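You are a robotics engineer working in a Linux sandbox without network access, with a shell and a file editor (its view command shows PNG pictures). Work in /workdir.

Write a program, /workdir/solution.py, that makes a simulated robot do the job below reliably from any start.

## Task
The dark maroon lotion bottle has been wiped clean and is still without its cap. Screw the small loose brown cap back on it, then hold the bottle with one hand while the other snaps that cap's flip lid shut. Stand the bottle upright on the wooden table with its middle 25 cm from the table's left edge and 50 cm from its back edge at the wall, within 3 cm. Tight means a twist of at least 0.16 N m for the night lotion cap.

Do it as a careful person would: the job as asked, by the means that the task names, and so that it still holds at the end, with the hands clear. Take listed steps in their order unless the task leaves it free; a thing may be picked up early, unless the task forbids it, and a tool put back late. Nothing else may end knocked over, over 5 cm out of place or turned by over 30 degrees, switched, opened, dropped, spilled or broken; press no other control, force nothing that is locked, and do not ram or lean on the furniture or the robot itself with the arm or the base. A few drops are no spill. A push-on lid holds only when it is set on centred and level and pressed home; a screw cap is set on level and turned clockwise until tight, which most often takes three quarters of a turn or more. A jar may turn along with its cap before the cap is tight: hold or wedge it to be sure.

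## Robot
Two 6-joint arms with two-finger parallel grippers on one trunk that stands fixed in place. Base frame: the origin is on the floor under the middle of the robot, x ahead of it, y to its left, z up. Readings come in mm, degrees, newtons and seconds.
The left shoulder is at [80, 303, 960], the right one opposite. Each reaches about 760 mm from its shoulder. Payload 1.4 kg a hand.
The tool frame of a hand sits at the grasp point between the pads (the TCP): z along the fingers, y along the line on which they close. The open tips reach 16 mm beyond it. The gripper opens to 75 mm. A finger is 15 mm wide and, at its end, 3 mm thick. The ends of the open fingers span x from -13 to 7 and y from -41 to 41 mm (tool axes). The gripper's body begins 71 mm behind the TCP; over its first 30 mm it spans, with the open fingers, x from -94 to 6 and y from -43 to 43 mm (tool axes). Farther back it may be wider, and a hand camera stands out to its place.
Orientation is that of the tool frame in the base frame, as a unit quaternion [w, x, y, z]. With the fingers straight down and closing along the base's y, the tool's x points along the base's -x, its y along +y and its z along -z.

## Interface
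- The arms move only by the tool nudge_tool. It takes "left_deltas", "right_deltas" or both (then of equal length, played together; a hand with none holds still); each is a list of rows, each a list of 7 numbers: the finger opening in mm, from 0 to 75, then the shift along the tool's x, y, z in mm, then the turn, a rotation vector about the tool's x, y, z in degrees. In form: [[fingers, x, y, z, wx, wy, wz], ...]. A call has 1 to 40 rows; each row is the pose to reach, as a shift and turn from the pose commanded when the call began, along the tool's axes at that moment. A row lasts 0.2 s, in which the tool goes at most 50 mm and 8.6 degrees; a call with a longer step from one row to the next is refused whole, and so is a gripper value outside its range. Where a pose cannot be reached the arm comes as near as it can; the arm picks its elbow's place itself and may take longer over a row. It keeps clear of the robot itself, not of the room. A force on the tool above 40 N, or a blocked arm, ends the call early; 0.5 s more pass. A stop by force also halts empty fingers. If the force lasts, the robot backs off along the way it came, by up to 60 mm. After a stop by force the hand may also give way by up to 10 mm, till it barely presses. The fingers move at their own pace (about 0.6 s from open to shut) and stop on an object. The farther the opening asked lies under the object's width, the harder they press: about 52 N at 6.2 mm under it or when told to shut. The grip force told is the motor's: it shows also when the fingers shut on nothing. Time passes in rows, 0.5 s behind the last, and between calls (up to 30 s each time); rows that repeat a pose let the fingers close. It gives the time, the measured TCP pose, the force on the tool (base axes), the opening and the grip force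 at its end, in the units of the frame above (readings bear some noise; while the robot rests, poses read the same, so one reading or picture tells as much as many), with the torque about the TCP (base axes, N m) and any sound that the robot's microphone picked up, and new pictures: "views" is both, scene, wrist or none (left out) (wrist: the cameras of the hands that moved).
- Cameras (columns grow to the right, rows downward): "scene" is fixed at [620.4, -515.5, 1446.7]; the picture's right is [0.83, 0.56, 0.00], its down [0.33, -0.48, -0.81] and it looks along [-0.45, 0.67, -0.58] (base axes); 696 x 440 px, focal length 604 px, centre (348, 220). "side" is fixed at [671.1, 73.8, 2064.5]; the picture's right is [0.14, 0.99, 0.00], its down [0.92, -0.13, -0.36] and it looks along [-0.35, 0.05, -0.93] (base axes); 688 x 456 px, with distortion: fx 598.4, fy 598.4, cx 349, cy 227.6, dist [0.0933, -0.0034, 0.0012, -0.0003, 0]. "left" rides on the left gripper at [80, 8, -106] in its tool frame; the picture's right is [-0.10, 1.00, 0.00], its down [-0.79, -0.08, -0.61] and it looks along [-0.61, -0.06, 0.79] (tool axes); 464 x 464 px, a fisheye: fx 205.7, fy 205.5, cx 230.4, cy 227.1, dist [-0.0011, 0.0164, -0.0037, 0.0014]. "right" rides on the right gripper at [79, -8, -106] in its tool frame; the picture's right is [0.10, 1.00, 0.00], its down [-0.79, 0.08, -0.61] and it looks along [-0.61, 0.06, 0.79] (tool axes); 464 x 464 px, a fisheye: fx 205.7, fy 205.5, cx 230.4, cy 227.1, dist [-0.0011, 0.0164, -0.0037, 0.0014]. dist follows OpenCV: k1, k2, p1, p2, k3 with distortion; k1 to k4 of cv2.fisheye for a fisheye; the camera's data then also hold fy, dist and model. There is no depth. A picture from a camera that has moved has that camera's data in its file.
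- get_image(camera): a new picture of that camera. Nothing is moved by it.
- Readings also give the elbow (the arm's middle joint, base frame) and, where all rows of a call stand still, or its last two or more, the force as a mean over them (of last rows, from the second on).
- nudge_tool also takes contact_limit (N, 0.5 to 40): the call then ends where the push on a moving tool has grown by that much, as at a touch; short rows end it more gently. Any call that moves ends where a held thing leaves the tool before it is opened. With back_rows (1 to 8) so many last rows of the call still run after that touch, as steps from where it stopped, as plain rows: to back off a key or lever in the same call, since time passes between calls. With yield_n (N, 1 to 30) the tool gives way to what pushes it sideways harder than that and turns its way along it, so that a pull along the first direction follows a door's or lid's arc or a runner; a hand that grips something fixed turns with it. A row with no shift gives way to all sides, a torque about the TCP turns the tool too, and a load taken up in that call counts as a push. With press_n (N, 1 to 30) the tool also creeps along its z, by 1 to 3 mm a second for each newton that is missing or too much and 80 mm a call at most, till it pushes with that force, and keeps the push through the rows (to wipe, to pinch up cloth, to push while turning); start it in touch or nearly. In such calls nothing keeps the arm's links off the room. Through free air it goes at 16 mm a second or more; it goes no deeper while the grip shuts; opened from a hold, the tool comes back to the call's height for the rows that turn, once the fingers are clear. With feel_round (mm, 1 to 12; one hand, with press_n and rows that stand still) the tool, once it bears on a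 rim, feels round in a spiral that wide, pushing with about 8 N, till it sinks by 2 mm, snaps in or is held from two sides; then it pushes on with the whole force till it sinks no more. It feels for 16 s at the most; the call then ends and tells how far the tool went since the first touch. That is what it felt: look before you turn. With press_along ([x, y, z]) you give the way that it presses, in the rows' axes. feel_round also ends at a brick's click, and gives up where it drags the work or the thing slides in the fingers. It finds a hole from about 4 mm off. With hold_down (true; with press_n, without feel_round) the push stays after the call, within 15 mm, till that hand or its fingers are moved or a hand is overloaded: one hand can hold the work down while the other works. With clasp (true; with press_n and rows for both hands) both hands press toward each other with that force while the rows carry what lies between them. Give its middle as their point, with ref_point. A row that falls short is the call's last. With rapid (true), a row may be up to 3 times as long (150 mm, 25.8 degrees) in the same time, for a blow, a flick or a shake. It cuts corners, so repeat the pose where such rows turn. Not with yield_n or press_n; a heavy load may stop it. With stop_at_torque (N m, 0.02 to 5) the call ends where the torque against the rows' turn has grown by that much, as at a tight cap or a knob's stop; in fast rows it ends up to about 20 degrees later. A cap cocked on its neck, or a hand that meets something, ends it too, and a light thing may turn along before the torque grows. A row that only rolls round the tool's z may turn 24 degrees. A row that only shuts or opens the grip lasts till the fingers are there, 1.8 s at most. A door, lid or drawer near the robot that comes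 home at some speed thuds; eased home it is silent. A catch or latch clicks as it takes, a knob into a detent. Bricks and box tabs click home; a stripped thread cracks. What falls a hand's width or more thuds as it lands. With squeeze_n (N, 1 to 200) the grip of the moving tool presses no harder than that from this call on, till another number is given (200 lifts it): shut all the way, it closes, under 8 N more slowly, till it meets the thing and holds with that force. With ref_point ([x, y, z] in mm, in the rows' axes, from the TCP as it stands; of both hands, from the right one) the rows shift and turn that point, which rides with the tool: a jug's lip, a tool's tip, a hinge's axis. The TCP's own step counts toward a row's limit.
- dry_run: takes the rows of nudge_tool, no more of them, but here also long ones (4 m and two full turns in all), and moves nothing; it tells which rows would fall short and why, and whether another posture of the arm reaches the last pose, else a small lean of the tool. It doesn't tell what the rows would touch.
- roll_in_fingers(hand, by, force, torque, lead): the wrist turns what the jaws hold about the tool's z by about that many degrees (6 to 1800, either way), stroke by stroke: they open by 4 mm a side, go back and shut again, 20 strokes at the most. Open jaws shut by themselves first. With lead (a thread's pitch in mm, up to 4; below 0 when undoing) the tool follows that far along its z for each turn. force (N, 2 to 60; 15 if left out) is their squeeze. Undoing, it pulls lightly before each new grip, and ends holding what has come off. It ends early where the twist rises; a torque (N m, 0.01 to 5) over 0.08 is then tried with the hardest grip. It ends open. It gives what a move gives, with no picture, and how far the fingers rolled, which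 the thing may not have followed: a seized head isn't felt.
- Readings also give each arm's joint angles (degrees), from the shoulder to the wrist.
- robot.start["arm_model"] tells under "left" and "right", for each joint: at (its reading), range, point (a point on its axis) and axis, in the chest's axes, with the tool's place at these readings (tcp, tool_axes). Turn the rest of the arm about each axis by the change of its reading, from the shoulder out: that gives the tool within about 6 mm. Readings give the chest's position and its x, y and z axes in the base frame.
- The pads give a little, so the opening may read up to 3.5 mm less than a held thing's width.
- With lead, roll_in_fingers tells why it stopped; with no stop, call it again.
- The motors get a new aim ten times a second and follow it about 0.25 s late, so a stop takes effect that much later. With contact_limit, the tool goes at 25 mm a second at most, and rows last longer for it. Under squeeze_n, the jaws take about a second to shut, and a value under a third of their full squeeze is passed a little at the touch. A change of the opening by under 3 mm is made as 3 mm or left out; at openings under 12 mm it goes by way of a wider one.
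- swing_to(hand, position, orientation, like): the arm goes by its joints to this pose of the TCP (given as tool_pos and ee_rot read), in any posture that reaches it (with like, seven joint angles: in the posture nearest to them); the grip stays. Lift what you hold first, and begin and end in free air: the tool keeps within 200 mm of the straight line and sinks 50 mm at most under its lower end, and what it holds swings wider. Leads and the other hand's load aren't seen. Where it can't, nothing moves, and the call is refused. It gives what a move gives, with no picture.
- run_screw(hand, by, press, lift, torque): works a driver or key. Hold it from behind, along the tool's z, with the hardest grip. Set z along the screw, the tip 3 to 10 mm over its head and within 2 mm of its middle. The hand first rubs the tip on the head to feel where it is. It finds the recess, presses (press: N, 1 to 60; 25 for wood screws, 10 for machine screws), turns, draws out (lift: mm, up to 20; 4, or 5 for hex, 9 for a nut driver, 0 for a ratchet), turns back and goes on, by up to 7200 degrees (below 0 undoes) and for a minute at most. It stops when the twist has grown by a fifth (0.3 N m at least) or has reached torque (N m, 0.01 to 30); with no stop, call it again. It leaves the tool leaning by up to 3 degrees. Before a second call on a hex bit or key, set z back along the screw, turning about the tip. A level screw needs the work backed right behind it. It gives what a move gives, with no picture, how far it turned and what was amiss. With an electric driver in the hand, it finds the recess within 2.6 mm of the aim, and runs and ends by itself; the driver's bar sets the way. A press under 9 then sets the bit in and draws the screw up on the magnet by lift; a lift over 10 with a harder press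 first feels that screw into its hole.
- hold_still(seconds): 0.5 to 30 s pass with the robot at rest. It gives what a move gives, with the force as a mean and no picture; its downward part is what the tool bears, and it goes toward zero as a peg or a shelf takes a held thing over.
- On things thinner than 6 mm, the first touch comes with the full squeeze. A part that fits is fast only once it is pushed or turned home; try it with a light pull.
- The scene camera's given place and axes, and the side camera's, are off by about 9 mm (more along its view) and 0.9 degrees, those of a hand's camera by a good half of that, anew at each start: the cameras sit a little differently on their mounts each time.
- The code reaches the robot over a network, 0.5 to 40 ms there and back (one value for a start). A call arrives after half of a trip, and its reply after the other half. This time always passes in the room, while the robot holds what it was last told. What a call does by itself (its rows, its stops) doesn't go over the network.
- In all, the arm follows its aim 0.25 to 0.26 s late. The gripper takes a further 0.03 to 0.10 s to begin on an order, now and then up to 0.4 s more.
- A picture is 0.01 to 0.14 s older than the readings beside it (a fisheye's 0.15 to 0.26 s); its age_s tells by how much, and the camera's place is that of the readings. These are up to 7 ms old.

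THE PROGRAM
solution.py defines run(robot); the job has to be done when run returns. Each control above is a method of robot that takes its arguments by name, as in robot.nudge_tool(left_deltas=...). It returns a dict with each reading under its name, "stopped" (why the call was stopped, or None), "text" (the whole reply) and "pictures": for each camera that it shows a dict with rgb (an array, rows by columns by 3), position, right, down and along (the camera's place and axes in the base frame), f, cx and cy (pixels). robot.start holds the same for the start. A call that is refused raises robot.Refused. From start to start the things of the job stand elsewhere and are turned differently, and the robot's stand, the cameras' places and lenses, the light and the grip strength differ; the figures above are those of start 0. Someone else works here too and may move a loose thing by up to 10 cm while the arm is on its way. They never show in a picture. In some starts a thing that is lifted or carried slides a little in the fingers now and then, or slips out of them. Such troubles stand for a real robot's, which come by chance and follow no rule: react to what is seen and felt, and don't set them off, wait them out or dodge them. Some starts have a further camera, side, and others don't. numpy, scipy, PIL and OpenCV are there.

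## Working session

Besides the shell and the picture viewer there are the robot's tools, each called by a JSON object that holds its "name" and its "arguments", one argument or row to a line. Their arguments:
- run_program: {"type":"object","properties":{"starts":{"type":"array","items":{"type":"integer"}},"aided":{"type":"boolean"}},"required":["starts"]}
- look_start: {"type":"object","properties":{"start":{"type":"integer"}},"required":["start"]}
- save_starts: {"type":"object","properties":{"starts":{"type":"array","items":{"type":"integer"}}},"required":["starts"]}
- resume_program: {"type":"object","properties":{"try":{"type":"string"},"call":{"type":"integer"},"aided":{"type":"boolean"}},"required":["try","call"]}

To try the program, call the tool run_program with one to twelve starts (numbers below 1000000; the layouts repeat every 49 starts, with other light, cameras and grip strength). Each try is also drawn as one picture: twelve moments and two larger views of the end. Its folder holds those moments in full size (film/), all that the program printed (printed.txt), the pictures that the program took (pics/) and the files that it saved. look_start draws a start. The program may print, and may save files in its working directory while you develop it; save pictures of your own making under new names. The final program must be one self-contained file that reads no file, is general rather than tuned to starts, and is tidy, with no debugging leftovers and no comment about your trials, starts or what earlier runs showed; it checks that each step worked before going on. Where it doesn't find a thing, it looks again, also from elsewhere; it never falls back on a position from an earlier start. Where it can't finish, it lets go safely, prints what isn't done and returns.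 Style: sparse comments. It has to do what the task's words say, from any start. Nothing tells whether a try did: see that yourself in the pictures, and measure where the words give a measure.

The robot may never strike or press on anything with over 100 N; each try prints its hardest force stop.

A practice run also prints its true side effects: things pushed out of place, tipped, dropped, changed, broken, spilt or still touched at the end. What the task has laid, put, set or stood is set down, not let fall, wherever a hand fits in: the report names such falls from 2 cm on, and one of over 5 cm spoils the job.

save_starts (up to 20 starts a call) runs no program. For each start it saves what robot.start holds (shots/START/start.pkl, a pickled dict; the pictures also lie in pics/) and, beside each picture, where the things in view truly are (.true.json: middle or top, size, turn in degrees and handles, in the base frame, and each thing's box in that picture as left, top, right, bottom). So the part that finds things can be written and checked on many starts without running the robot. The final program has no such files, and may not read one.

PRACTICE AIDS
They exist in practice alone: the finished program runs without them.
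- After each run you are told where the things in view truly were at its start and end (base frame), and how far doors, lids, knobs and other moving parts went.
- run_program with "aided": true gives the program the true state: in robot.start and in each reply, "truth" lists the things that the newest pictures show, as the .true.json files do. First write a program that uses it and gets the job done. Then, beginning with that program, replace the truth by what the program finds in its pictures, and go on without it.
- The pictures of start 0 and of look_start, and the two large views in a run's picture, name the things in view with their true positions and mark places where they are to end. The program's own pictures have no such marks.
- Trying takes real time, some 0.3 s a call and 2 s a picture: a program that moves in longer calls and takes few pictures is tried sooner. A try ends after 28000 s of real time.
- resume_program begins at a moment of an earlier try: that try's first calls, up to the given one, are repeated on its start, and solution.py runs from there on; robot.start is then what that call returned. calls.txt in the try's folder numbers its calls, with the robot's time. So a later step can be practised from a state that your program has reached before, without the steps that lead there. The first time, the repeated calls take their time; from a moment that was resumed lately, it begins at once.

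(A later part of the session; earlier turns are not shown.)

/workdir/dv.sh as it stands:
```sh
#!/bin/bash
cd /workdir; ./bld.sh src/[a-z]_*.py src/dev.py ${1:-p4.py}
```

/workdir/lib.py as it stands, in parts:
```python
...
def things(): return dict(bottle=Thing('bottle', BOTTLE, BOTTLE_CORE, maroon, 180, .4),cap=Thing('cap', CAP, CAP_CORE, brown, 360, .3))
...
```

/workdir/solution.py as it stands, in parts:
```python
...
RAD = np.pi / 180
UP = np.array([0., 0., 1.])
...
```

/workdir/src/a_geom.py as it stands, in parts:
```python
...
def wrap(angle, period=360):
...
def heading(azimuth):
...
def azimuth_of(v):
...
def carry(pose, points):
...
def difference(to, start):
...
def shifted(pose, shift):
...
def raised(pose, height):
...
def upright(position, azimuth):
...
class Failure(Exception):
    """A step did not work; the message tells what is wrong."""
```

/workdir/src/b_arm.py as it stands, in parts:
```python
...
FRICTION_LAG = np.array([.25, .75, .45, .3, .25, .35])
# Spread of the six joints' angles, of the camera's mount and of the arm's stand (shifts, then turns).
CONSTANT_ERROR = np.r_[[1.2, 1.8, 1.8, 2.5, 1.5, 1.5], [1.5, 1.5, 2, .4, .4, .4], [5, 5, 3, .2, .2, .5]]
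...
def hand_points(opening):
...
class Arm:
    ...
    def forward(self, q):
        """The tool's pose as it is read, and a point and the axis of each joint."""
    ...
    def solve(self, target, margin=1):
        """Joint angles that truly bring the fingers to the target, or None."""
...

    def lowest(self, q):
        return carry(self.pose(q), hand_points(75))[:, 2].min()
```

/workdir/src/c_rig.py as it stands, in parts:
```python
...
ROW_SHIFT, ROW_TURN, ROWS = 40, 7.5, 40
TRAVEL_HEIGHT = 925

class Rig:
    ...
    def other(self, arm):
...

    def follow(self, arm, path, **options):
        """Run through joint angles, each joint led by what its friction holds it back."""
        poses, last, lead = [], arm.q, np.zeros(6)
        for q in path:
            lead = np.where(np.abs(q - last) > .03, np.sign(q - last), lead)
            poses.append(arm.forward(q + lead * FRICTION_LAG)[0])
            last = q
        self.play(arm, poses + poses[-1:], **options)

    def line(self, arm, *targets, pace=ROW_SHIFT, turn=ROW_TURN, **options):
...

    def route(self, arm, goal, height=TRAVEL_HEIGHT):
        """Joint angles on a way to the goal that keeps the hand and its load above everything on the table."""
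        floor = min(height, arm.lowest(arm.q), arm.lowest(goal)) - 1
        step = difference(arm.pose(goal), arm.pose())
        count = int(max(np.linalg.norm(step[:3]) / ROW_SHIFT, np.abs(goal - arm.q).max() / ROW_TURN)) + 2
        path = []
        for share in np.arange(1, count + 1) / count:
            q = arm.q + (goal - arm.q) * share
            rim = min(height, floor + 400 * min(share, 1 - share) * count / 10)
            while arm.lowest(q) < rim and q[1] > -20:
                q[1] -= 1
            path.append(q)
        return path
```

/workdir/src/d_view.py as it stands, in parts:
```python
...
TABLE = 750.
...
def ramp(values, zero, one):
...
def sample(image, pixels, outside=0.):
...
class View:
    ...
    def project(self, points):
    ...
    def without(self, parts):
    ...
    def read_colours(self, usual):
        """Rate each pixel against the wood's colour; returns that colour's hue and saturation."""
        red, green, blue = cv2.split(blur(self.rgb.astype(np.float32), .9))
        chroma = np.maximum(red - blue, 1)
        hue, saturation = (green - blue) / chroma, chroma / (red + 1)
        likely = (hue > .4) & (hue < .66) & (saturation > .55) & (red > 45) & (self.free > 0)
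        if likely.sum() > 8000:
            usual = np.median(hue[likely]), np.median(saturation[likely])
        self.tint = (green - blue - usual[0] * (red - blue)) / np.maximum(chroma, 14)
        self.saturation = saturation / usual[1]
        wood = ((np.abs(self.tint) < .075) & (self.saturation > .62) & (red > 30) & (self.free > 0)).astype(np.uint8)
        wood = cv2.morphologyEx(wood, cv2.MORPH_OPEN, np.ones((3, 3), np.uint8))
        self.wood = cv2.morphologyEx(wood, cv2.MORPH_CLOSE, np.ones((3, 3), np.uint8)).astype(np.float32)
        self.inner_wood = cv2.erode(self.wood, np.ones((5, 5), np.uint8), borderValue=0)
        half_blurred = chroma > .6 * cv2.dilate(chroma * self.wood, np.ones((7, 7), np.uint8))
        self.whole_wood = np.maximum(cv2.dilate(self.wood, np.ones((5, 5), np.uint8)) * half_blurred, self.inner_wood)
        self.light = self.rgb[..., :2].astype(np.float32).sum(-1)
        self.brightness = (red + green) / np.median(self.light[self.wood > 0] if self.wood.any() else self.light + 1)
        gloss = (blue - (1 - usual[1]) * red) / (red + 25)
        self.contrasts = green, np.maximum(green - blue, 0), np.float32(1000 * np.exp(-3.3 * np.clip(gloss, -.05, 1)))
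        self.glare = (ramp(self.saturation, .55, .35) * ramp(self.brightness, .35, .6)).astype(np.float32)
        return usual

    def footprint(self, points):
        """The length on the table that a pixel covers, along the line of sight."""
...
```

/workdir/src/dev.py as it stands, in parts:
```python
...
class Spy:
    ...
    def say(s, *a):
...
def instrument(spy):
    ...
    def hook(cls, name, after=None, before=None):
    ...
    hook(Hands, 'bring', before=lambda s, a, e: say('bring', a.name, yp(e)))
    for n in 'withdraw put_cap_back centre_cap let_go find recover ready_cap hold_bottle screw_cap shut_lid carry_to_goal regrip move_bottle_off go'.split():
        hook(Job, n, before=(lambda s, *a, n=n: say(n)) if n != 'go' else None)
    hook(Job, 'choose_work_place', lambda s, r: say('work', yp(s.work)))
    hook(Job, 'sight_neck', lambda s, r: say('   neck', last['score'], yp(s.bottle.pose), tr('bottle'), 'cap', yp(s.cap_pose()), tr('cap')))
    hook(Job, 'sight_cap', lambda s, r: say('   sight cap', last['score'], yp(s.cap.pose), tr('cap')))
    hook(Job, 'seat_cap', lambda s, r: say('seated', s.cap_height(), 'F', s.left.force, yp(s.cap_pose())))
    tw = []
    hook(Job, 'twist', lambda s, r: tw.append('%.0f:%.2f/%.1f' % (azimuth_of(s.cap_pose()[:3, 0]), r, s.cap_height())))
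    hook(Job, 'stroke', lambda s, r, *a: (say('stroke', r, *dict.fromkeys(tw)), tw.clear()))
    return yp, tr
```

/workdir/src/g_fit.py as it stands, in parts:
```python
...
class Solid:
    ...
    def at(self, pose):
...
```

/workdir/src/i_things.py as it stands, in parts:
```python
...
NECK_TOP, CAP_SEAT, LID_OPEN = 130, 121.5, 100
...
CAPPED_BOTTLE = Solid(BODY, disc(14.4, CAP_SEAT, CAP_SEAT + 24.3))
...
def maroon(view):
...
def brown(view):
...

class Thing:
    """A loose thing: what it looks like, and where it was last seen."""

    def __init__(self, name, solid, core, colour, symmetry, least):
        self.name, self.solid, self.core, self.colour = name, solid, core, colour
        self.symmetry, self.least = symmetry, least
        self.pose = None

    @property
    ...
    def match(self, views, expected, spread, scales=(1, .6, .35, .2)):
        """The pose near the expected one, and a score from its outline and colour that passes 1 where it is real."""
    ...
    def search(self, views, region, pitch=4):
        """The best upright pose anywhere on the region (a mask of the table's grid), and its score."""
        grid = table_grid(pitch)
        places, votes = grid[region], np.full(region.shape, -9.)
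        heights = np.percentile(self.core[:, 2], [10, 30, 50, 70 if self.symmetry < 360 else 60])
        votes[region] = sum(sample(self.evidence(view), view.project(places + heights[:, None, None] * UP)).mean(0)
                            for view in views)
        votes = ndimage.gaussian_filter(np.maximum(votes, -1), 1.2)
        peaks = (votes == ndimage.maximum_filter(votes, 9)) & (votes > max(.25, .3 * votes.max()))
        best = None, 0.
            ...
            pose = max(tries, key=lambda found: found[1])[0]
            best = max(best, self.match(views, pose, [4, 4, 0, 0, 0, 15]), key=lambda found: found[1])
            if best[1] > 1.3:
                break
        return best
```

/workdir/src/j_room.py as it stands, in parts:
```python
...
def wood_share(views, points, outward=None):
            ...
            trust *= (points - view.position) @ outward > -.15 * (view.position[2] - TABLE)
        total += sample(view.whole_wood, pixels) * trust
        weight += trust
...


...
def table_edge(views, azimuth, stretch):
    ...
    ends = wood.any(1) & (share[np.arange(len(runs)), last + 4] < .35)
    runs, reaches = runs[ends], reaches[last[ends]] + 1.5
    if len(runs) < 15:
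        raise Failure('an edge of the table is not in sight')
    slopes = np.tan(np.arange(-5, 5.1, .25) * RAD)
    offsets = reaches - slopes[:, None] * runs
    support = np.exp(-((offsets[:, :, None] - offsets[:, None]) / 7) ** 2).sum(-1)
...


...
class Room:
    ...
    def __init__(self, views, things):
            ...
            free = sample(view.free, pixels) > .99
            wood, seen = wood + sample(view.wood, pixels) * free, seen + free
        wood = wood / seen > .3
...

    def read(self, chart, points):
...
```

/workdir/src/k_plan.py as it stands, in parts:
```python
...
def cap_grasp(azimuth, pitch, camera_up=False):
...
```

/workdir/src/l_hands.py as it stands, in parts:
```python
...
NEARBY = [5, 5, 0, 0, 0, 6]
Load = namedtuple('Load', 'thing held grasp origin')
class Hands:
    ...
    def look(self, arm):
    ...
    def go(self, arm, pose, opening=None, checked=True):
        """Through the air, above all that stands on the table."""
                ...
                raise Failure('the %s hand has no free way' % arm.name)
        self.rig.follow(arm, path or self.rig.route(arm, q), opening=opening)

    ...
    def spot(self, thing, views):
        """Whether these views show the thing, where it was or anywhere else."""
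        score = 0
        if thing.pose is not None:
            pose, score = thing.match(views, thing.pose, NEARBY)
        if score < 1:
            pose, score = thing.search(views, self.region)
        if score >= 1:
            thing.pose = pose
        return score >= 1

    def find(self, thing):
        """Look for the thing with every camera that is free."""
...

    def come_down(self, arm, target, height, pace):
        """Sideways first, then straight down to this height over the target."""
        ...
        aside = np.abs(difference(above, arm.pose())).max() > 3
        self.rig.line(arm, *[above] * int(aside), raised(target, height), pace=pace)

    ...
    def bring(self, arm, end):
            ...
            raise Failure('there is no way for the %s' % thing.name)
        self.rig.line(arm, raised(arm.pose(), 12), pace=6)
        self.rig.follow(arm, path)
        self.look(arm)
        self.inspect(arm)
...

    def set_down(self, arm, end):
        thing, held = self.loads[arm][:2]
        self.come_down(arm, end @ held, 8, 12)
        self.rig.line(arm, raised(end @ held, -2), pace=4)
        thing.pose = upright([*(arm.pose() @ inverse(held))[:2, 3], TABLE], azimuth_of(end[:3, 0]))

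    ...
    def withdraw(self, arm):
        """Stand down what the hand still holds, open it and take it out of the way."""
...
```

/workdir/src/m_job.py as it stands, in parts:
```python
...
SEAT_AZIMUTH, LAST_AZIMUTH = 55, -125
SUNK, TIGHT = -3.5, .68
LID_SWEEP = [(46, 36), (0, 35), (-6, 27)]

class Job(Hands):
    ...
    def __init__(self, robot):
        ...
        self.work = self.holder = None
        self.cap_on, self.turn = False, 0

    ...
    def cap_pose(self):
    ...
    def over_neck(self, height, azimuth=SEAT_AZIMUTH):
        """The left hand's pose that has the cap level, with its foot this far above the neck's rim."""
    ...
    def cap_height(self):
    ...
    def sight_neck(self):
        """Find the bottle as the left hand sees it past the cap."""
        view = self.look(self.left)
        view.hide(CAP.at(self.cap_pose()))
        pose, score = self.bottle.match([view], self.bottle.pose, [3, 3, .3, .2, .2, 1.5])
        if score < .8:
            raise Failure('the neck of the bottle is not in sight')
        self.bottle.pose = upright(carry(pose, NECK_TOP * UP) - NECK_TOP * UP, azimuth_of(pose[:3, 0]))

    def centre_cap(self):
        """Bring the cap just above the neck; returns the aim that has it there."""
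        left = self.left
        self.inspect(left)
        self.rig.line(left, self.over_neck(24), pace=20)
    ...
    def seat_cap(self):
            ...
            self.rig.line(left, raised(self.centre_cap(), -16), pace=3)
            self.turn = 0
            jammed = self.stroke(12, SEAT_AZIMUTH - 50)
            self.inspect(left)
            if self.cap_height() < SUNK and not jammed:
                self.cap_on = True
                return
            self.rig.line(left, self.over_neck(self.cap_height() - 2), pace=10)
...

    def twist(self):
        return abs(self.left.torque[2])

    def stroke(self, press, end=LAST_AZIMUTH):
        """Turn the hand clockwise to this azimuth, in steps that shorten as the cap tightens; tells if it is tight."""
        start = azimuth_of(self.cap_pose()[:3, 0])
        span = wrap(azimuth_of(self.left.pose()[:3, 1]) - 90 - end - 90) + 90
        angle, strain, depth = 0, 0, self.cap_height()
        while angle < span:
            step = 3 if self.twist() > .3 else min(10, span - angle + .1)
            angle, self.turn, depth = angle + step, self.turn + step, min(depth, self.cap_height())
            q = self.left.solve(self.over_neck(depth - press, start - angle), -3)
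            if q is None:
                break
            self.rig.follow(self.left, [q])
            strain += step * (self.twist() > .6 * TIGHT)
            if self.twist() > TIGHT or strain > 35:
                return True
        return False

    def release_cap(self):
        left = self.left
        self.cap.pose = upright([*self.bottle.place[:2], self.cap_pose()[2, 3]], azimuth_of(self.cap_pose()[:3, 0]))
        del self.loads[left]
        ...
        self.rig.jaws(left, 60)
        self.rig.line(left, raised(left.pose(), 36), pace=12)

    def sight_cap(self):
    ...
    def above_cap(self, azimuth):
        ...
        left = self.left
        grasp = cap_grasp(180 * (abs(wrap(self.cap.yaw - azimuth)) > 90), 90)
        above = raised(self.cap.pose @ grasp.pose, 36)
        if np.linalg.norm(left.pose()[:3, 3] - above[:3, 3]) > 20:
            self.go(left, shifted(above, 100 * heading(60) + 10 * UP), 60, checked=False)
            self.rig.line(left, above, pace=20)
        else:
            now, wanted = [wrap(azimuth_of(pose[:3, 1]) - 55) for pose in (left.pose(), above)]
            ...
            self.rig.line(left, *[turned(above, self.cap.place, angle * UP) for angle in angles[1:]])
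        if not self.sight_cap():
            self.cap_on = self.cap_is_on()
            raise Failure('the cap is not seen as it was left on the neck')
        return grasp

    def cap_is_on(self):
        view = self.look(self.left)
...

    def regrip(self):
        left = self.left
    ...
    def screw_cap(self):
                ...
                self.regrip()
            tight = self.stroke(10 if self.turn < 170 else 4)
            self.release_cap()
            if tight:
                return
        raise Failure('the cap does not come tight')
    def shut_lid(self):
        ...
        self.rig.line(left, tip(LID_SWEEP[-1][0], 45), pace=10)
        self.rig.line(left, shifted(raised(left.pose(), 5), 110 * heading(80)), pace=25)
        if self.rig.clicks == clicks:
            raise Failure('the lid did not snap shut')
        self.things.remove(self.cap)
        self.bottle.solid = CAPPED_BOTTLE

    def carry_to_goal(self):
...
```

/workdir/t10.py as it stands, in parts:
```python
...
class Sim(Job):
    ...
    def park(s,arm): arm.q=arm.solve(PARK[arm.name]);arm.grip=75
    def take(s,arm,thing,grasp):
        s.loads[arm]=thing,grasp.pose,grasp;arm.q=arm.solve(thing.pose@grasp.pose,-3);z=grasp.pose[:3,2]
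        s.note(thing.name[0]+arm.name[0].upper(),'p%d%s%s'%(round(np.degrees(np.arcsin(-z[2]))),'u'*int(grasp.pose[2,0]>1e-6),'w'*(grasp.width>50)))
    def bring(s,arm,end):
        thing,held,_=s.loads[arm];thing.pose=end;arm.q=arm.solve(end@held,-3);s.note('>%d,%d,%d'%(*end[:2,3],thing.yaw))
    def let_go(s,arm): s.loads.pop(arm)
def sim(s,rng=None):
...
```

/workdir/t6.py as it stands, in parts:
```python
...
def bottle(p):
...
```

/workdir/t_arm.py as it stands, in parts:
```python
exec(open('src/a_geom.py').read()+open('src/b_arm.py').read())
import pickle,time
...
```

```bash
cd /workdir; python3 - <<'E'
def sub(f,a,b):
    s=open(f).read(); assert s.count(a)==1,(f,a,s.count(a)); open(f,'w').write(s.replace(a,b))
sub('src/d_view.py','''        half_blurred = chroma > .6 * cv2.dilate(chroma * self.wood, np.ones((7, 7), np.uint8))
        self.whole_wood = np.maximum(cv2.dilate(self.wood, np.ones((5, 5), np.uint8)) * half_blurred, self.inner_wood)
''','')
sub('src/j_room.py',"view.whole_wood","view.wood")
sub('src/j_room.py',"runs, reaches = runs[ends], reaches[last[ends]] + 1.5","runs, reaches = runs[ends], reaches[last[ends]]")
sub('src/j_room.py','''    slopes = np.tan(np.arange(-5, 5.1, .25) * RAD)
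''','''    edge = runs[:, None] * along + reaches[:, None] * outward + TABLE * UP
    reaches = reaches + np.min([view.footprint(edge) for view in views if view.fisheye] or 0, axis=0).clip(0, 9) * .9
    slopes = np.tan(np.arange(-5, 5.1, .25) * RAD)
''')
# search: mostly in view
sub('src/i_things.py','''            best = max(best, self.match(views, pose, [4, 4, 0, 0, 0, 15]), key=lambda found: found[1])
''','''            pose, score = self.match(views, pose, [4, 4, 0, 0, 0, 15])
            shown = max(sample(view.free, view.project(carry(pose, self.solid.points))).mean() for view in views)
            best = max(best, (pose, score * ramp(shown, .4, .8)), key=lambda found: found[1])
''')
sub('src/i_things.py','''class Thing:''','''def maroon_or_brown(view):
    return np.maximum(maroon(view), .5 * brown(view))


class Thing:''')
# sag, routes
sub('src/b_arm.py','''# Spread of the six''','''SAG = np.array([0, 1.1, 1.3, 5, 5, 5]) / 1000
# Spread of the six''')
sub('src/b_arm.py','''    def lowest(self, q):
        return carry(self.pose(q), hand_points(75))[:, 2].min()
''','''    def sag(self, q):
        """How far the joints give under the bottle's weight."""
        pose, points, axes = self.forward(q)
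        return -SAG * np.cross(axes, pose[:3, 3] - points)[:, 2]

    def lowest(self, q):
        return carry(self.pose(q), hand_points(75))[:, 2].min()

    def lifted(self, q, height):
        """These joint angles with the shoulder raised till the whole hand is above the height."""
        q = q.copy()
        while self.lowest(q) < height and q[1] > self.range[1, 0] + 2:
            q[1] -= 1
        return q
''')
sub('src/c_rig.py',"TRAVEL_HEIGHT = 925","TRAVEL_HEIGHT = 935")
sub('src/c_rig.py',"def follow(self, arm, path, **options):","def follow(self, arm, path, laden=False, **options):")
sub('src/c_rig.py',"arm.forward(q + lead * FRICTION_LAG)[0]","arm.forward(q + lead * FRICTION_LAG - laden * arm.sag(q))[0]")
s=open('src/c_rig.py').read()
open('src/c_rig.py','w').write(s[:s.index('    def route(')]+'''    def route(self, arm, goal, height=TRAVEL_HEIGHT):
        """Joint angles that go up, across above everything on the table, and down to the goal."""
        step = difference(arm.pose(goal), arm.pose())
        if np.linalg.norm(step[:3]) < 20 and np.linalg.norm(step[3:]) < 10:
            return [goal]
        count = int(max(np.linalg.norm(step[:3]) / ROW_SHIFT, np.abs(goal - arm.q).max() / ROW_TURN)) + 3
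        return [arm.lifted(q, height) for q in np.linspace(arm.q, goal, count)] + [goal]
''')
sub('src/l_hands.py',"path or self.rig.route(arm, q), opening","path or self.rig.route(arm, q, TRAVEL_HEIGHT + 70 * bool(self.planner)), opening")
sub('src/l_hands.py','''        self.rig.line(arm, raised(arm.pose(), 12), pace=6)
        self.rig.follow(arm, path)
''','''        self.rig.line(arm, raised(arm.pose(), 12), pace=6, laden=thing is self.bottle)
        self.rig.follow(arm, path, laden=thing is self.bottle)
''')
sub('src/l_hands.py','''        self.come_down(arm, end @ held, 8, 12)
''','''        self.come_down(arm, end @ held, 5, 10, laden=thing is self.bottle)
''')
sub('src/l_hands.py',"def come_down(self, arm, target, height, pace):","def come_down(self, arm, target, height, pace, **options):")
sub('src/l_hands.py',"raised(target, height), pace=pace)","raised(target, height), pace=pace, **options)")
sub('src/l_hands.py','''        score = 0
        if thing.pose is not None:
            pose, score = thing.match(views, thing.pose, NEARBY)
        if score < 1:
            pose, score = thing.search(views, self.region)
        if score >= 1:''','''        if thing.pose is not None:
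            pose, score = thing.match(views, thing.pose, NEARBY)
            if score > .9:
                thing.pose = pose
                return True
        others = [part for other in self.things if other is not thing and other.pose is not None
                  for part in other.solid.at(other.pose)]
        pose, score = thing.search([view.without(others) for view in views], self.region)
        if score >= 1:''')
# job
sub('src/m_job.py',"SUNK, TIGHT = -3.5, .68\n","SUNK, RISING, TIGHT = -3.5, .14, .45\nREGRIP_RISE = 3\n")
s=open('src/m_job.py').read()
a=s.index('    def twist(self):');b=s.index('    def release_cap')
s=s[:a]+'''    def twist(self):
        """The torque against the turning, beyond the wrist's friction."""
        return abs(self.left.torque[2]) - self.friction

    def stroke(self, press, end=LAST_AZIMUTH):
        """Turn the hand clockwise to this azimuth; returns the angle at which the cap held against it, if it did."""
        start = azimuth_of(self.cap_pose()[:3, 0])
        span = wrap(azimuth_of(self.left.pose()[:3, 1]) - 90 - end - 90) + 90
        angle, strain, depth = 0, 0, self.cap_height()
        while angle < span:
            step = 2 if self.twist() > RISING or angle < 4 else 6
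            angle, self.turn, depth = angle + step, self.turn + step, min(depth, self.cap_height())
            q = self.left.solve(self.over_neck(depth - press, start - angle), -3)
            if q is None:
                break
            self.rig.follow(self.left, [q])
            self.twists.append(abs(self.left.torque[2]))
            strain += step * (self.twist() > .7 * TIGHT)
            if self.twist() > TIGHT or strain > 8:
                return angle
        return None

'''+s[b:]
s=s.replace("self.cap_on, self.turn = False, 0","self.cap_on, self.turn, self.twists, self.friction = False, 0, [], .06")
s=s.replace('''            self.turn = 0
''','''            self.turn, self.twists = 0, []
''').replace('''                self.cap_on = True
''','''                self.friction = np.median(self.twists)
                self.cap_on, self.bottle.solid, self.bottle.colour = True, CAPPED_BOTTLE, maroon_or_brown
''').replace('''        self.things.remove(self.cap)
        self.bottle.solid = CAPPED_BOTTLE
''','').replace("self.cap_on, self.bottle.solid,","self.things.remove(self.cap)\n                self.cap_on, self.bottle.solid,")
s=s.replace('''            tight = self.stroke(10 if self.turn < 170 else 4)
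            self.release_cap()
            if tight:
''','''            fresh = self.loads[self.left].origin is None
            held_at = self.stroke(10 if self.turn < 170 else 4)
            self.release_cap()
            if fresh and held_at and held_at < 20:
''')
s=s.replace('''        view = self.look(self.left)
        pose, score = self.cap.match([view], self.cap.pose, [2, 2, .5, 0, 0, 2.5])
        if score > .8:
            self.cap.pose = pose
        return score > .8
''','''        view = self.look(self.left)
        view.free = view.unmasked
        pose, score = self.cap.match([view], self.cap.pose, [2, 2, .5, 0, 0, 2.5])
        if score < .8:
            place = self.bottle.place + (CAP_SEAT + 1) * UP
            pose, score = max((self.cap.match([view], upright(place, yaw), [4, 4, 1, 0, 0, 15]) for yaw in range(0, 360, 30)),
                              key=lambda found: found[1])
        if score < .8:
            raise Failure('the cap is not seen on the neck')
        self.cap.pose = pose
''')
a=s.index('    def cap_is_on');b=s.index('    def regrip');s=s[:a]+s[b:]
s=s.replace('''        if not self.sight_cap():
            self.cap_on = self.cap_is_on()
            raise Failure('the cap is not seen as it was left on the neck')
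        return grasp
''','''        self.sight_cap()
        if np.abs(difference(self.cap.pose @ grasp.pose, above)[3:]).max() > 20:
            raise Failure('the cap has turned')
        return grasp
''').replace('''            self.go(left, shifted(above, 100 * heading(60) + 10 * UP), 60, checked=False)
            self.rig.line(left, above, pace=20)
''','''            self.go(left, above, 60, checked=False)
''').replace('''        grasp = cap_grasp(180 * (abs(wrap(self.cap.yaw - azimuth)) > 90), 90)
        above = raised(self.cap.pose @ grasp.pose, 36)
''','''        grasp = cap_grasp(180 * (abs(wrap(self.cap.yaw - azimuth)) > 90), 90)
        grasp = grasp._replace(pose=raised(grasp.pose, REGRIP_RISE))
        above = raised(self.cap.pose @ grasp.pose, 33)
''').replace("raised(left.pose(), 36), pace=12)","raised(left.pose(), 34), pace=12)").replace('''        self.rig.line(left, shifted(raised(left.pose(), 5), 110 * heading(80)), pace=25)
''','')
open('src/m_job.py','w').write(s)
sub('src/dev.py',"""    hook(Job, 'twist', lambda s, r: tw.append('%.0f:%.2f/%.1f' % (azimuth_of(s.cap_pose()[:3, 0]), r, s.cap_height())))
    hook(Job, 'stroke', lambda s, r, *a: (say('stroke', r, *dict.fromkeys(tw)), tw.clear()))""",
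"""    hook(Job, 'stroke', lambda s, r, *a: say('stroke', r, 'turn', s.turn, 'h', s.cap_height(), 'g', s.left.grip, *[round(100 * x) for x in s.twists[tw.pop():]]), lambda s, *a: tw.append(len(s.twists)))""")
E
python3 t18.py; ./dv.sh; python3 -c "import solution"; python3 t10.py 0 | cut -c1-200 | grep -E "FAIL|NOT|^0 "
```

```text
021_start100 yaw-90 off [ 8.1 -0.4]  left 1.8 back 1.1  ang 0.2 0.3
021_start101 yaw-135 off [2.4 1.3]  left 2.1 back 2.6  ang 0.1 -0.2
021_start102 yaw-90 off [0.9 0.1]  left 0.3 back -4.3  ang 0.5 1.0
021_start103 yaw-90 off [6.9 0.2]  left 1.3 back 2.3  ang 0.2 -0.1
021_start106 yaw-90 off [-3.5  1.6]  left 1.4 back -12.4  ang 0.3 -0.8
021_start107 yaw-90 off [-4.8  2.7]  left 5.3 back -0.2  ang 0.8 0.5
021_start108 yaw-90 off [-7.7 -4.1]  left 0.3 back -4.5  ang -0.1 0.5
021_start7 yaw-90 off [-2.  4.]  left 2.1 back 2.4  ang 0.8 0.4multiprocessing.pool.RemoteTraceback: 
"""
Traceback (most recent call last):
  File "/workdir/t10.py", line 49, in one
    def one(s): return sim(s,np.random.default_rng(seed*100+s) if seed else None)
                       ~~~^^^^^^^^^^^^^^^^^^^^^^^^^^^^^^^^^^^^^^^^^^^^^^^^^^^^^^^
  File "/workdir/t10.py", line 41, in sim
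    j.ready_cap();j.hold_bottle()
                  ~~~~~~~~~~~~~^^
  File "<string>", line 1541, in hold_bottle
  File "<string>", line 1534, in holding
  File "<string>", line 1374, in holds
AttributeError: 'tuple' object has no attribute 'grasp'
"""

The above exception was the direct cause of the following exception:

Traceback (most recent call last):
  File "/workdir/t10.py", line 51, in <module>
    for l in p.imap(one,S): print(l,flush=True)
             ~~~~~~^^^^^^^
AttributeError: 'tuple' object has no attribute 'grasp'
```

```bash
cd /workdir; python3 - <<'E'
s=open('t10.py').read()
s=s.replace("s.loads[arm]=thing,grasp.pose,grasp;","s.loads[arm]=Load(thing,grasp.pose,grasp,thing.pose);arm.grip=grasp.width;").replace("thing,held,_=s.loads[arm]","thing,held=s.loads[arm][:2]").replace("    def let_go(","    def withdraw(s,arm): s.loads.pop(arm,0);s.park(arm)\n    def let_go(")
open('t10.py','w').write(s)
E
export OMP_NUM_THREADS=1 OPENBLAS_NUM_THREADS=1; time python3 t10.py 0 > v/sim0.txt; grep -E "FAIL|NOT|^0 " v/sim0.txt | cut -c1-200; awk '{print $2}' v/sim0.txt | sort -n | tail -3
```

```text
0 2s C214,143,45 B422,16,22 W [395. 100.] -20 cL p62u >430,260,-59 bL p75 >395,100,-20 bR p21u bL p75 >318,388,-20
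2s
2s
2s
real	0m34.369s
user	1m6.150s
sys	0m0.353s
```

{"name": "run_program", "arguments": {
  "starts": [103,106,107,108,111,125,132,142],
  "aided": true
}}

```text
start 103: the program ran to its end; ended at 358 s after 288 calls; force stops 0; side effects: none; picture: runs/022_start103/film.png
truly, at the start (base frame, mm): night lotion bottle middle [445.0, -116.0, 815.0], turned 123.0 degrees; night lotion flip lid middle [414.0, 50.0, 783.0], turned to 100.0 degrees (shut 0.0, open 150.0); wooden table top [497.0, -230.0, 750.0], turned -90.0 degrees; night lotion cap middle [393.0, 50.0, 759.0], turned -90.0 degrees; dish cloth middle [493.0, -692.0, 751.0], its own corners [[398.0, -593.0, 751.0], [393.0, -781.0, 751.0], [581.0, -788.0, 751.0], [587.0, -600.0, 751.0]], 100% lying open; fresh wet wipe middle [589.0, -391.0, 760.0], its own corners [[514.0, -373.0, 760.0], [514.0, -410.0, 760.0], [664.0, -410.0, 760.0], [664.0, -372.0, 760.0]], 65% lying open; pack of wet wipes middle [590.0, -392.0, 759.0]; crumpled wet wipe middle [544.0, -276.0, 762.0], its own corners [[478.0, -237.0, 778.0], [510.0, -313.0, 753.0], [580.0, -330.0, 770.0], [569.0, -233.0, 753.0]], 54% lying open; plastic basket middle [623.0, -344.0, 788.0], turned -90.0 degrees
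truly, at the end (base frame, mm): night lotion bottle middle [497.0, 155.0, 815.0], turned 152.0 degrees; night lotion flip lid middle [497.0, 154.0, 893.0], turned to -0.0 degrees (shut 0.0, open 150.0); wooden table top [497.0, -230.0, 750.0], turned -90.0 degrees; night lotion cap middle [497.0, 155.0, 880.0], turned -40.0 degrees; crumpled wet wipe middle [544.0, -276.0, 762.0], its own corners [[478.0, -237.0, 778.0], [510.0, -313.0, 753.0], [580.0, -330.0, 770.0], [569.0, -233.0, 753.0]], 54% lying open; fresh wet wipe middle [589.0, -391.0, 760.0], its own corners [[514.0, -373.0, 760.0], [514.0, -410.0, 760.0], [664.0, -410.0, 760.0], [664.0, -372.0, 760.0]], 65% lying open; pack of wet wipes middle [590.0, -392.0, 759.0]; plastic basket middle [623.0, -344.0, 788.0], turned -90.0 degrees; dish cloth middle [493.0, -692.0, 751.0], its own corners [[398.0, -593.0, 751.0], [393.0, -781.0, 751.0], [581.0, -788.0, 751.0], [587.0, -600.0, 751.0]], 100% lying open
truly, parts that move: night lotion flip lid turns from 0 (shut) to 150 (open) degrees: 100 at the start, -0 to 100.4 on the way, -0 at the end; elbow rub flip lid turns from 0 (shut) to 150 (open) degrees: -0 at the start, -0 to -0 on the way, -0 at the end; hand lotion flip lid turns from 0 (shut) to 150 (open) degrees: -0 at the start, -0 to -0 on the way, -0 at the end; foot talc flip lid turns from 0 (shut) to 150 (open) degrees: -0 at the start, -0 to -0 on the way, -0 at the end
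Done.

start 106: the program ran to its end; ended at 386 s after 265 calls; force stops 0; side effects: none; picture: runs/022_start106/film.png
truly, at the start (base frame, mm): night lotion bottle middle [262.0, -98.0, 815.0], turned 55.0 degrees; night lotion flip lid middle [289.0, 50.0, 783.0], turned to 100.0 degrees (shut 0.0, open 150.0); wooden table top [498.0, -230.0, 750.0], turned -90.0 degrees; night lotion cap middle [268.0, 50.0, 759.0], turned -90.0 degrees; crumpled wet wipe middle [544.0, -276.0, 762.0], its own corners [[478.0, -237.0, 778.0], [510.0, -313.0, 753.0], [580.0, -330.0, 770.0], [569.0, -233.0, 753.0]], 54% lying open; elbow rub flip lid middle [719.0, 71.0, 893.0], turned to -0.0 degrees (shut 0.0, open 150.0); elbow rub cap middle [719.0, 71.0, 880.0], turned -94.0 degrees
truly, at the end (base frame, mm): night lotion bottle middle [290.0, -12.0, 815.0], turned 157.0 degrees; night lotion flip lid middle [483.0, 265.0, 783.0], turned to 98.3 degrees (shut 0.0, open 150.0); wooden table top [498.0, -230.0, 750.0], turned -90.0 degrees; night lotion cap middle [497.0, 280.0, 759.0], turned 139.0 degrees; crumpled wet wipe middle [544.0, -276.0, 762.0], its own corners [[478.0, -237.0, 778.0], [510.0, -313.0, 753.0], [580.0, -330.0, 770.0], [569.0, -233.0, 753.0]], 54% lying open; fresh wet wipe middle [590.0, -391.0, 760.0], its own corners [[514.0, -372.0, 760.0], [515.0, -410.0, 760.0], [665.0, -410.0, 760.0], [664.0, -372.0, 760.0]], 65% lying open; pack of wet wipes middle [590.0, -392.0, 759.0]; plastic basket middle [623.0, -343.0, 788.0], turned -90.0 degrees; dish cloth middle [493.0, -692.0, 751.0], its own corners [[398.0, -593.0, 751.0], [393.0, -781.0, 751.0], [581.0, -788.0, 751.0], [587.0, -600.0, 751.0]], 100% lying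 open
truly, parts that move: night lotion flip lid turns from 0 (shut) to 150 (open) degrees: 100 at the start, 98.2 to 100.1 on the way, 98.3 at the end; elbow rub flip lid turns from 0 (shut) to 150 (open) degrees: -0 at the start, -0 to -0 on the way, -0 at the end; hand lotion flip lid turns from 0 (shut) to 150 (open) degrees: -0 at the start, -0 to -0 on the way, -0 at the end; foot talc flip lid turns from 0 (shut) to 150 (open) degrees: -0 at the start, -0 to -0 on the way, -0 at the end
Trouble: the left hand cannot reach its aim
Trouble: the cap has moved
Trouble: the cap has moved
Trouble: the cap is no longer in sight
Trouble: the cap has moved
Trouble: the cap cannot be taken where it stands
Not done: screwing the cap on; snapping the lid shut; standing the bottle in its place

start 107: the program ran to its end; ended at 330 s after 261 calls; force stops 0; side effects: none; picture: runs/022_start107/film.png
truly, at the start (base frame, mm): night lotion bottle middle [377.0, -98.0, 815.0], turned -148.0 degrees; night lotion flip lid middle [360.0, 0.0, 783.0], turned to 100.0 degrees (shut 0.0, open 150.0); wooden table top [597.0, -280.0, 750.0], turned -90.0 degrees; night lotion cap middle [339.0, 0.0, 759.0], turned -90.0 degrees
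truly, at the end (base frame, mm): night lotion bottle middle [599.0, 104.0, 815.0], turned 157.0 degrees; night lotion flip lid middle [599.0, 104.0, 894.0], turned to -0.0 degrees (shut 0.0, open 150.0); wooden table top [597.0, -280.0, 750.0], turned -90.0 degrees; crumpled wet wipe middle [644.0, -326.0, 762.0], its own corners [[578.0, -287.0, 778.0], [610.0, -363.0, 753.0], [680.0, -380.0, 770.0], [669.0, -283.0, 753.0]], 54% lying open; night lotion cap middle [599.0, 104.0, 881.0], turned 67.0 degrees
truly, parts that move: night lotion flip lid turns from 0 (shut) to 150 (open) degrees: 100 at the start, -0 to 100.3 on the way, -0 at the end; elbow rub flip lid turns from 0 (shut) to 150 (open) degrees: -0 at the start, -0 to -0 on the way, -0 at the end; hand lotion flip lid turns from 0 (shut) to 150 (open) degrees: -0 at the start, -0 to -0 on the way, -0 at the end; foot talc flip lid turns from 0 (shut) to 150 (open) degrees: -0 at the start, -0 to -0 on the way, -0 at the end
Done.

start 108: the program ran to its end; ended at 344 s after 280 calls; force stops 0; side effects: none; picture: runs/022_start108/film.png
truly, at the start (base frame, mm): night lotion bottle middle [504.0, 47.0, 815.0], turned -56.0 degrees; night lotion flip lid middle [421.0, 143.0, 783.0], turned to 100.0 degrees (shut 0.0, open 150.0); wooden table top [597.0, -330.0, 750.0], turned -90.0 degrees; night lotion cap middle [400.0, 143.0, 759.0], turned -90.0 degrees
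truly, at the end (base frame, mm): night lotion bottle middle [597.0, 51.0, 815.0], turned -21.0 degrees; night lotion flip lid middle [597.0, 51.0, 893.0], turned to -0.0 degrees (shut 0.0, open 150.0); wooden table top [597.0, -330.0, 750.0], turned -90.0 degrees; crumpled wet wipe middle [644.0, -376.0, 762.0], its own corners [[578.0, -337.0, 778.0], [610.0, -413.0, 753.0], [680.0, -430.0, 770.0], [669.0, -333.0, 753.0]], 54% lying open
truly, parts that move: night lotion flip lid turns from 0 (shut) to 150 (open) degrees: 100 at the start, -0 to 100.3 on the way, -0 at the end; elbow rub flip lid turns from 0 (shut) to 150 (open) degrees: -0 at the start, -0 to -0 on the way, -0 at the end; hand lotion flip lid turns from 0 (shut) to 150 (open) degrees: -0 at the start, -0 to -0 on the way, -0 at the end; foot talc flip lid turns from 0 (shut) to 150 (open) degrees: -0 at the start, -0 to -0 on the way, -0 at the end
Trouble: the cap has turned
Done.

start 111: the program ran to its end; ended at 369 s after 295 calls; force stops 0; side effects: none; picture: runs/022_start111/film.png
truly, at the start (base frame, mm): night lotion bottle middle [632.0, 13.0, 815.0], turned 140.0 degrees; night lotion flip lid middle [550.0, -132.0, 783.0], turned to 100.0 degrees (shut 0.0, open 150.0); night lotion cap middle [550.0, -153.0, 759.0], turned 0.0 degrees; elbow rub flip lid middle [529.0, 298.0, 893.0], turned to -0.0 degrees (shut 0.0, open 150.0); elbow rub cap middle [529.0, 298.0, 880.0], turned -4.0 degrees; elbow rub bottle middle [529.0, 298.0, 815.0], turned -4.0 degrees; hand lotion flip lid middle [609.0, 313.0, 880.0], turned to -0.0 degrees (shut 0.0, open 150.0); hand lotion cap middle [609.0, 313.0, 868.0], turned 0.0 degrees
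truly, at the end (base frame, mm): night lotion bottle middle [446.0, 203.0, 815.0], turned 160.0 degrees; night lotion flip lid middle [446.0, 203.0, 893.0], turned to -0.0 degrees (shut 0.0, open 150.0); wooden table top [830.0, 198.0, 750.0], turned 0.0 degrees; night lotion cap middle [446.0, 203.0, 880.0], turned -42.0 degrees; elbow rub flip lid middle [529.0, 298.0, 893.0], turned to -0.0 degrees (shut 0.0, open 150.0); elbow rub cap middle [529.0, 298.0, 880.0], turned -4.0 degrees; elbow rub bottle middle [529.0, 298.0, 815.0], turned -4.0 degrees; hand lotion flip lid middle [609.0, 313.0, 880.0], turned to -0.0 degrees (shut 0.0, open 150.0); hand lotion cap middle [609.0, 313.0, 868.0], turned 0.0 degrees; hand lotion bottle middle [609.0, 313.0, 809.0], turned 0.0 degrees; foot talc flip lid middle [684.0, 321.0, 862.0], turned to -0.0 degrees (shut 0.0, open 150.0); foot talc cap middle [684.0, 321.0, 849.0], turned -3.0 degrees; foot talc bottle middle [684.0, 321.0, 800.0], turned -3.0 degrees
truly, parts that move: night lotion flip lid turns from 0 (shut) to 150 (open) degrees: 100 at the start, -0 to 100.3 on the way, -0 at the end; elbow rub flip lid turns from 0 (shut) to 150 (open) degrees: -0 at the start, -0 to -0 on the way, -0 at the end; hand lotion flip lid turns from 0 (shut) to 150 (open) degrees: -0 at the start, -0 to -0 on the way, -0 at the end; foot talc flip lid turns from 0 (shut) to 150 (open) degrees: -0 at the start, -0 to -0 on the way, -0 at the end
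Done.

start 125: the program ran to its end; ended at 333 s after 266 calls; force stops 0; side effects: none; picture: runs/022_start125/film.png
truly, at the start (base frame, mm): night lotion bottle middle [633.0, -138.0, 815.0], turned -24.0 degrees; night lotion flip lid middle [435.0, -60.0, 783.0], turned to 100.0 degrees (shut 0.0, open 150.0); wooden table top [868.0, -23.0, 750.0], turned -45.0 degrees; night lotion cap middle [420.0, -75.0, 759.0], turned -45.0 degrees
truly, at the end (base frame, mm): night lotion bottle middle [595.0, 253.0, 815.0], turned -23.0 degrees; night lotion flip lid middle [595.0, 252.0, 893.0], turned to -0.0 degrees (shut 0.0, open 150.0); wooden table top [868.0, -23.0, 750.0], turned -45.0 degrees; night lotion cap middle [595.0, 253.0, 880.0], turned -41.0 degrees
truly, parts that move: night lotion flip lid turns from 0 (shut) to 150 (open) degrees: 100 at the start, -0 to 100.3 on the way, -0 at the end; elbow rub flip lid turns from 0 (shut) to 150 (open) degrees: -0 at the start, -0 to -0 on the way, -0 at the end; hand lotion flip lid turns from 0 (shut) to 150 (open) degrees: -0 at the start, -0 to -0 on the way, -0 at the end; foot talc flip lid turns from 0 (shut) to 150 (open) degrees: -0 at the start, -0 to -0 on the way, -0 at the end
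Done.

start 132: the program ran to its end; ended at 656 s after 531 calls; force stops 1, the hardest at 40 N; side effects: none; picture: runs/022_start132/film.png
truly, at the start (base frame, mm): night lotion bottle middle [401.0, 84.0, 815.0], turned -150.0 degrees; night lotion flip lid middle [224.0, 224.0, 783.0], turned to 100.0 degrees (shut 0.0, open 150.0); wooden table top [585.0, 189.0, 750.0], turned -45.0 degrees; night lotion cap middle [209.0, 209.0, 759.0], turned -45.0 degrees; elbow rub flip lid middle [513.0, 543.0, 893.0], turned to -0.0 degrees (shut 0.0, open 150.0); elbow rub cap middle [513.0, 543.0, 880.0], turned -49.0 degrees; hand lotion flip lid middle [580.0, 497.0, 880.0], turned to -0.0 degrees (shut 0.0, open 150.0); hand lotion cap middle [581.0, 497.0, 868.0], turned -45.0 degrees; elbow rub bottle middle [513.0, 543.0, 815.0], turned -49.0 degrees; hand lotion bottle middle [581.0, 497.0, 809.0], turned -45.0 degrees; foot talc flip lid middle [639.0, 450.0, 862.0], turned to -0.0 degrees (shut 0.0, open 150.0); foot talc cap middle [639.0, 450.0, 849.0], turned -48.0 degrees
truly, at the end (base frame, mm): night lotion bottle middle [640.0, -259.0, 815.0], turned -122.0 degrees; night lotion flip lid middle [224.0, 224.0, 783.0], turned to 100.0 degrees (shut 0.0, open 150.0); wooden table top [585.0, 189.0, 750.0], turned -45.0 degrees; elbow rub flip lid middle [513.0, 543.0, 893.0], turned to -0.0 degrees (shut 0.0, open 150.0); elbow rub cap middle [513.0, 543.0, 880.0], turned -49.0 degrees; night lotion cap middle [209.0, 209.0, 759.0], turned -45.0 degrees; elbow rub bottle middle [513.0, 543.0, 815.0], turned -49.0 degrees; hand lotion flip lid middle [580.0, 497.0, 880.0], turned to -0.0 degrees (shut 0.0, open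 150.0); hand lotion cap middle [581.0, 497.0, 868.0], turned -45.0 degrees; hand lotion bottle middle [581.0, 497.0, 809.0], turned -45.0 degrees; foot talc flip lid middle [639.0, 450.0, 862.0], turned to -0.0 degrees (shut 0.0, open 150.0); foot talc cap middle [639.0, 450.0, 849.0], turned -48.0 degrees; foot talc bottle middle [639.0, 450.0, 800.0], turned -48.0 degrees
truly, parts that move: night lotion flip lid turns from 0 (shut) to 150 (open) degrees: 100 at the start, 100 to 100 on the way, 100 at the end; elbow rub flip lid turns from 0 (shut) to 150 (open) degrees: -0 at the start, -0 to -0 on the way, -0 at the end; hand lotion flip lid turns from 0 (shut) to 150 (open) degrees: -0 at the start, -0 to -0 on the way, -0 at the end; foot talc flip lid turns from 0 (shut) to 150 (open) degrees: -0 at the start, -0 to -0 on the way, -0 at the end; spray bottle trigger turns from 0 (shut) to 20 (open) degrees: -0 at the start, -0 to -0 on the way, -0 at the end
Trouble: the cap cannot be taken where it stands
Trouble: the bottle has moved
Trouble: the bottle has moved
Trouble: the cap cannot be taken where it stands
Trouble: the cap cannot be taken where it stands
Trouble: the cap has moved
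Not done: screwing the cap on; snapping the lid shut; standing the bottle in its place

start 142: the program ran to its end; ended at 386 s after 300 calls; force stops 0; side effects: none; picture: runs/022_start142/film.png
truly, at the start (base frame, mm): night lotion bottle middle [740.0, -110.0, 815.0], turned 79.0 degrees; night lotion flip lid middle [553.0, 50.0, 783.0], turned to 100.0 degrees (shut 0.0, open 150.0); wooden table top [547.0, -230.0, 750.0], turned -90.0 degrees; night lotion cap middle [532.0, 50.0, 759.0], turned -90.0 degrees; crumpled wet wipe middle [594.0, -276.0, 762.0], its own corners [[528.0, -237.0, 778.0], [560.0, -313.0, 753.0], [630.0, -330.0, 770.0], [619.0, -233.0, 753.0]], 54% lying open
truly, at the end (base frame, mm): night lotion bottle middle [557.0, 151.0, 815.0], turned 153.0 degrees; night lotion flip lid middle [557.0, 150.0, 893.0], turned to -0.0 degrees (shut 0.0, open 150.0); wooden table top [547.0, -230.0, 750.0], turned -90.0 degrees; night lotion cap middle [557.0, 151.0, 880.0], turned -38.0 degrees; crumpled wet wipe middle [594.0, -276.0, 762.0], its own corners [[528.0, -237.0, 778.0], [560.0, -313.0, 753.0], [630.0, -330.0, 770.0], [619.0, -233.0, 753.0]], 54% lying open; fresh wet wipe middle [639.0, -391.0, 760.0], its own corners [[564.0, -373.0, 760.0], [564.0, -410.0, 760.0], [714.0, -410.0, 760.0], [714.0, -372.0, 760.0]], 65% lying open; pack of wet wipes middle [640.0, -392.0, 759.0]; plastic basket middle [673.0, -344.0, 788.0], turned -90.0 degrees; dish cloth middle [543.0, -692.0, 751.0], its own corners [[448.0, -593.0, 751.0], [443.0, -781.0, 751.0], [631.0, -788.0, 751.0], [637.0, -600.0, 751.0]], 100% lying open
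truly, parts that move: night lotion flip lid turns from 0 (shut) to 150 (open) degrees: 100 at the start, -0 to 100.3 on the way, -0 at the end; elbow rub flip lid turns from 0 (shut) to 150 (open) degrees: -0 at the start, -0 to -0 on the way, -0 at the end; foot talc flip lid turns from 0 (shut) to 150 (open) degrees: -0 at the start, -0 to -0 on the way, -0 at the end; hand lotion flip lid turns from 0 (shut) to 150 (open) degrees: -0 at the start, -0 to -0 on the way, -0 at the end
Trouble: the right arm was stopped: stopped in row 8 (right hand): the held thing left the tool; the commanded pose is now the measured one
Trouble: the cap has turned
Done.
```

```bash
cd /workdir; for s in 103 107 108 111 125 142; do echo == $s; grep -E "stroke|sight cap" runs/022_start$s/log.txt | cut -d' ' -f3- | sed 's/   sight cap/ sc/; s/ t0.0//; s/([0-9. ]* \([0-9.]*\) y/(\1 y/g' | tr '\n' ';' | sed 's/stroke/\n/g' | cut -c1-260; echo; done
```

```text
== 103

 None turn 52 h -6.80 g 29.40 9 9 6 9 7 6 6 9 9 5;
 None turn 182 h -8.11 g 29.40 4 8 10 7 8 8 8 11 11 6 7 6 7 6 9 12 6 10 7 12 9 6 9; sc 1.30 (872.7 y-122) T(873 y-127 t0); sc 1.64 (874.2 y-125) T(873 y-127 t0);
 170 turn 352 h -11.37 g 29.40 3 12 10 8 9 10 16 14 14 22 20 19 19 24 25 24 27 28 33 29 31 30 31 29 26 24 32 35 32 30 26 30 28 26 29 27 28 23 26 27 26 27 23 28 29 31 31 29 28 33 30 29 28 35 34 40 34 40 40 42 44; sc 1.30 (869.4 y67) T(872 y66 t0); sc 1.54 (870.
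 16 turn 368 h -12.09 g 29.40 23 31 33 36 35 38 38 55; sc 1.39 (868.9 y54) T(871 y53 t0);

== 107

 None turn 52 h -6.81 g 29.60 6 4 6 5 9 8 8 7 10 4;
 None turn 182 h -6.75 g 29.60 8 11 7 7 8 9 8 6 6 7 8 2 10 11 6 4 11 7 9 8 12 7 6; sc 1.40 (873.9 y-120) T(873 y-126 t1); sc 1.60 (875.2 y-121) T(873 y-126 t1);
 74 turn 256 h -11.09 g 29.20 0 10 11 16 20 30 30 29 34 34 37 32 36 35 30 35 32 39 41 39 36 38 41 36 36 33 27 32 40; sc 1.44 (869.1 y164) T(872 y163 t0); sc 1.66 (868.8 y165) T(872 y163 t0);
 4 turn 260 h -13.97 g 30.60 31 63; sc 1.52 (866.2 y161) T(872 y162 t0);

== 108

 None turn 52 h -4.98 g 29.60 7 10 7 7 8 10 5 5 8 7;
 None turn 182 h -5.75 g 29.60 5 12 7 11 6 4 12 7 7 5 6 9 6 4 9 7 10 6 8 9 7 5 3; sc 1.48 (874.5 y-119) T(873 y-125 t1); sc 1.60 (875.6 y-119) T(873 y-125 t1);
 184 turn 366 h -9.15 g 29.20 10 7 7 7 12 6 8 10 8 11 7 10 6 8 9 4 8 7 11 10 10 7 8 8 7 8 10 17 19 28 29 35 36 35 33 56; sc 0.04 (871.9 y174) T(872 y57 t5); sc 0.42 (871.7 y-176) T(871 y57 t5); sc 1.82 (871.1 y180) T(871 y56 t5);
 8 turn 374 h -9.20 g 28.50 24 36 47 62; sc 1.54 (870.6 y176) T(871 y56 t3);

== 111

 None turn 52 h -6.17 g 29.40 7 1 4 10 10 10 11 10 12 8;
 None turn 182 h -7.44 g 29.40 10 11 10 9 10 7 12 7 9 12 8 8 11 7 7 5 8 6 4 8 5 6 10; sc 1.22 (872.7 y-122) T(873 y-126 t0); sc 1.29 (873.1 y-123) T(873 y-126 t0);
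 None turn 366 h -9.57 g 29.40 10 11 12 10 5 10 8 8 11 13 4 13 8 8 14 9 10 11 9 10 6 11 7 7 4 9 6 13 16 22 31 38 36 33; sc 1.35 (871.1 y53) T(871 y52 t1); sc 1.57 (872.0 y53) T(871 y52 t1);
 8 turn 374 h -10.94 g 29.40 21 37 32 58; sc 1.37 (869.6 y48) T(871 y48 t0);

== 125

 None turn 52 h -5.19 g 29.40 2 2 7 7 6 7 3 6 2 9;
 None turn 182 h -6.02 g 29.40 4 7 9 7 8 9 6 9 5 5 8 4 9 3 4 5 7 7 7 7 10 5 9; sc 1.65 (874.0 y-122) T(873 y-126 t0); sc 1.79 (875.0 y-124) T(873 y-126 t0);
 None turn 366 h -11.00 g 29.40 11 6 6 9 6 5 8 8 6 8 8 6 7 10 5 12 5 8 4 10 4 6 7 6 11 8 6 13 14 28 29 31 33 29 35 39; sc 1.73 (870.0 y53) T(871 y52 t0); sc 1.83 (872.2 y53) T(871 y52 t0);
 6 turn 372 h -11.10 g 29.60 29 48 57; sc 1.67 (869.9 y52) T(871 y51 t0);

== 142

 None turn 58 h -5.61 g 29.50 3 10 10 10 6 9 10 10 11 7 7;
 None turn 188 h -6.71 g 29.50 7 8 8 4 7 8 5 11 5 7 7 8 8 8 9 9 12 9 6 8 11 9 11; sc 1.44 (874.0 y-129) T(873 y-132 t0); sc 1.83 (874.9 y-132) T(873 y-132 t0);
 None turn 364 h -9.21 g 29.30 5 10 9 5 9 13 9 9 8 9 4 9 11 8 11 8 7 5 8 9 7 6 6 8 9 11 18 25 24 32 36 33 33 42; sc 0.01 (872.0 y136) T(871 y55 t4); sc 0.41 (873.6 y137) T(871 y55 t3); sc 1.32 (874.1 y133) T(871 y55 t3);
 6 turn 370 h -8.97 g 28.30 16 46 66; sc 1.41 (871.6 y135) T(871 y55 t3);
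```

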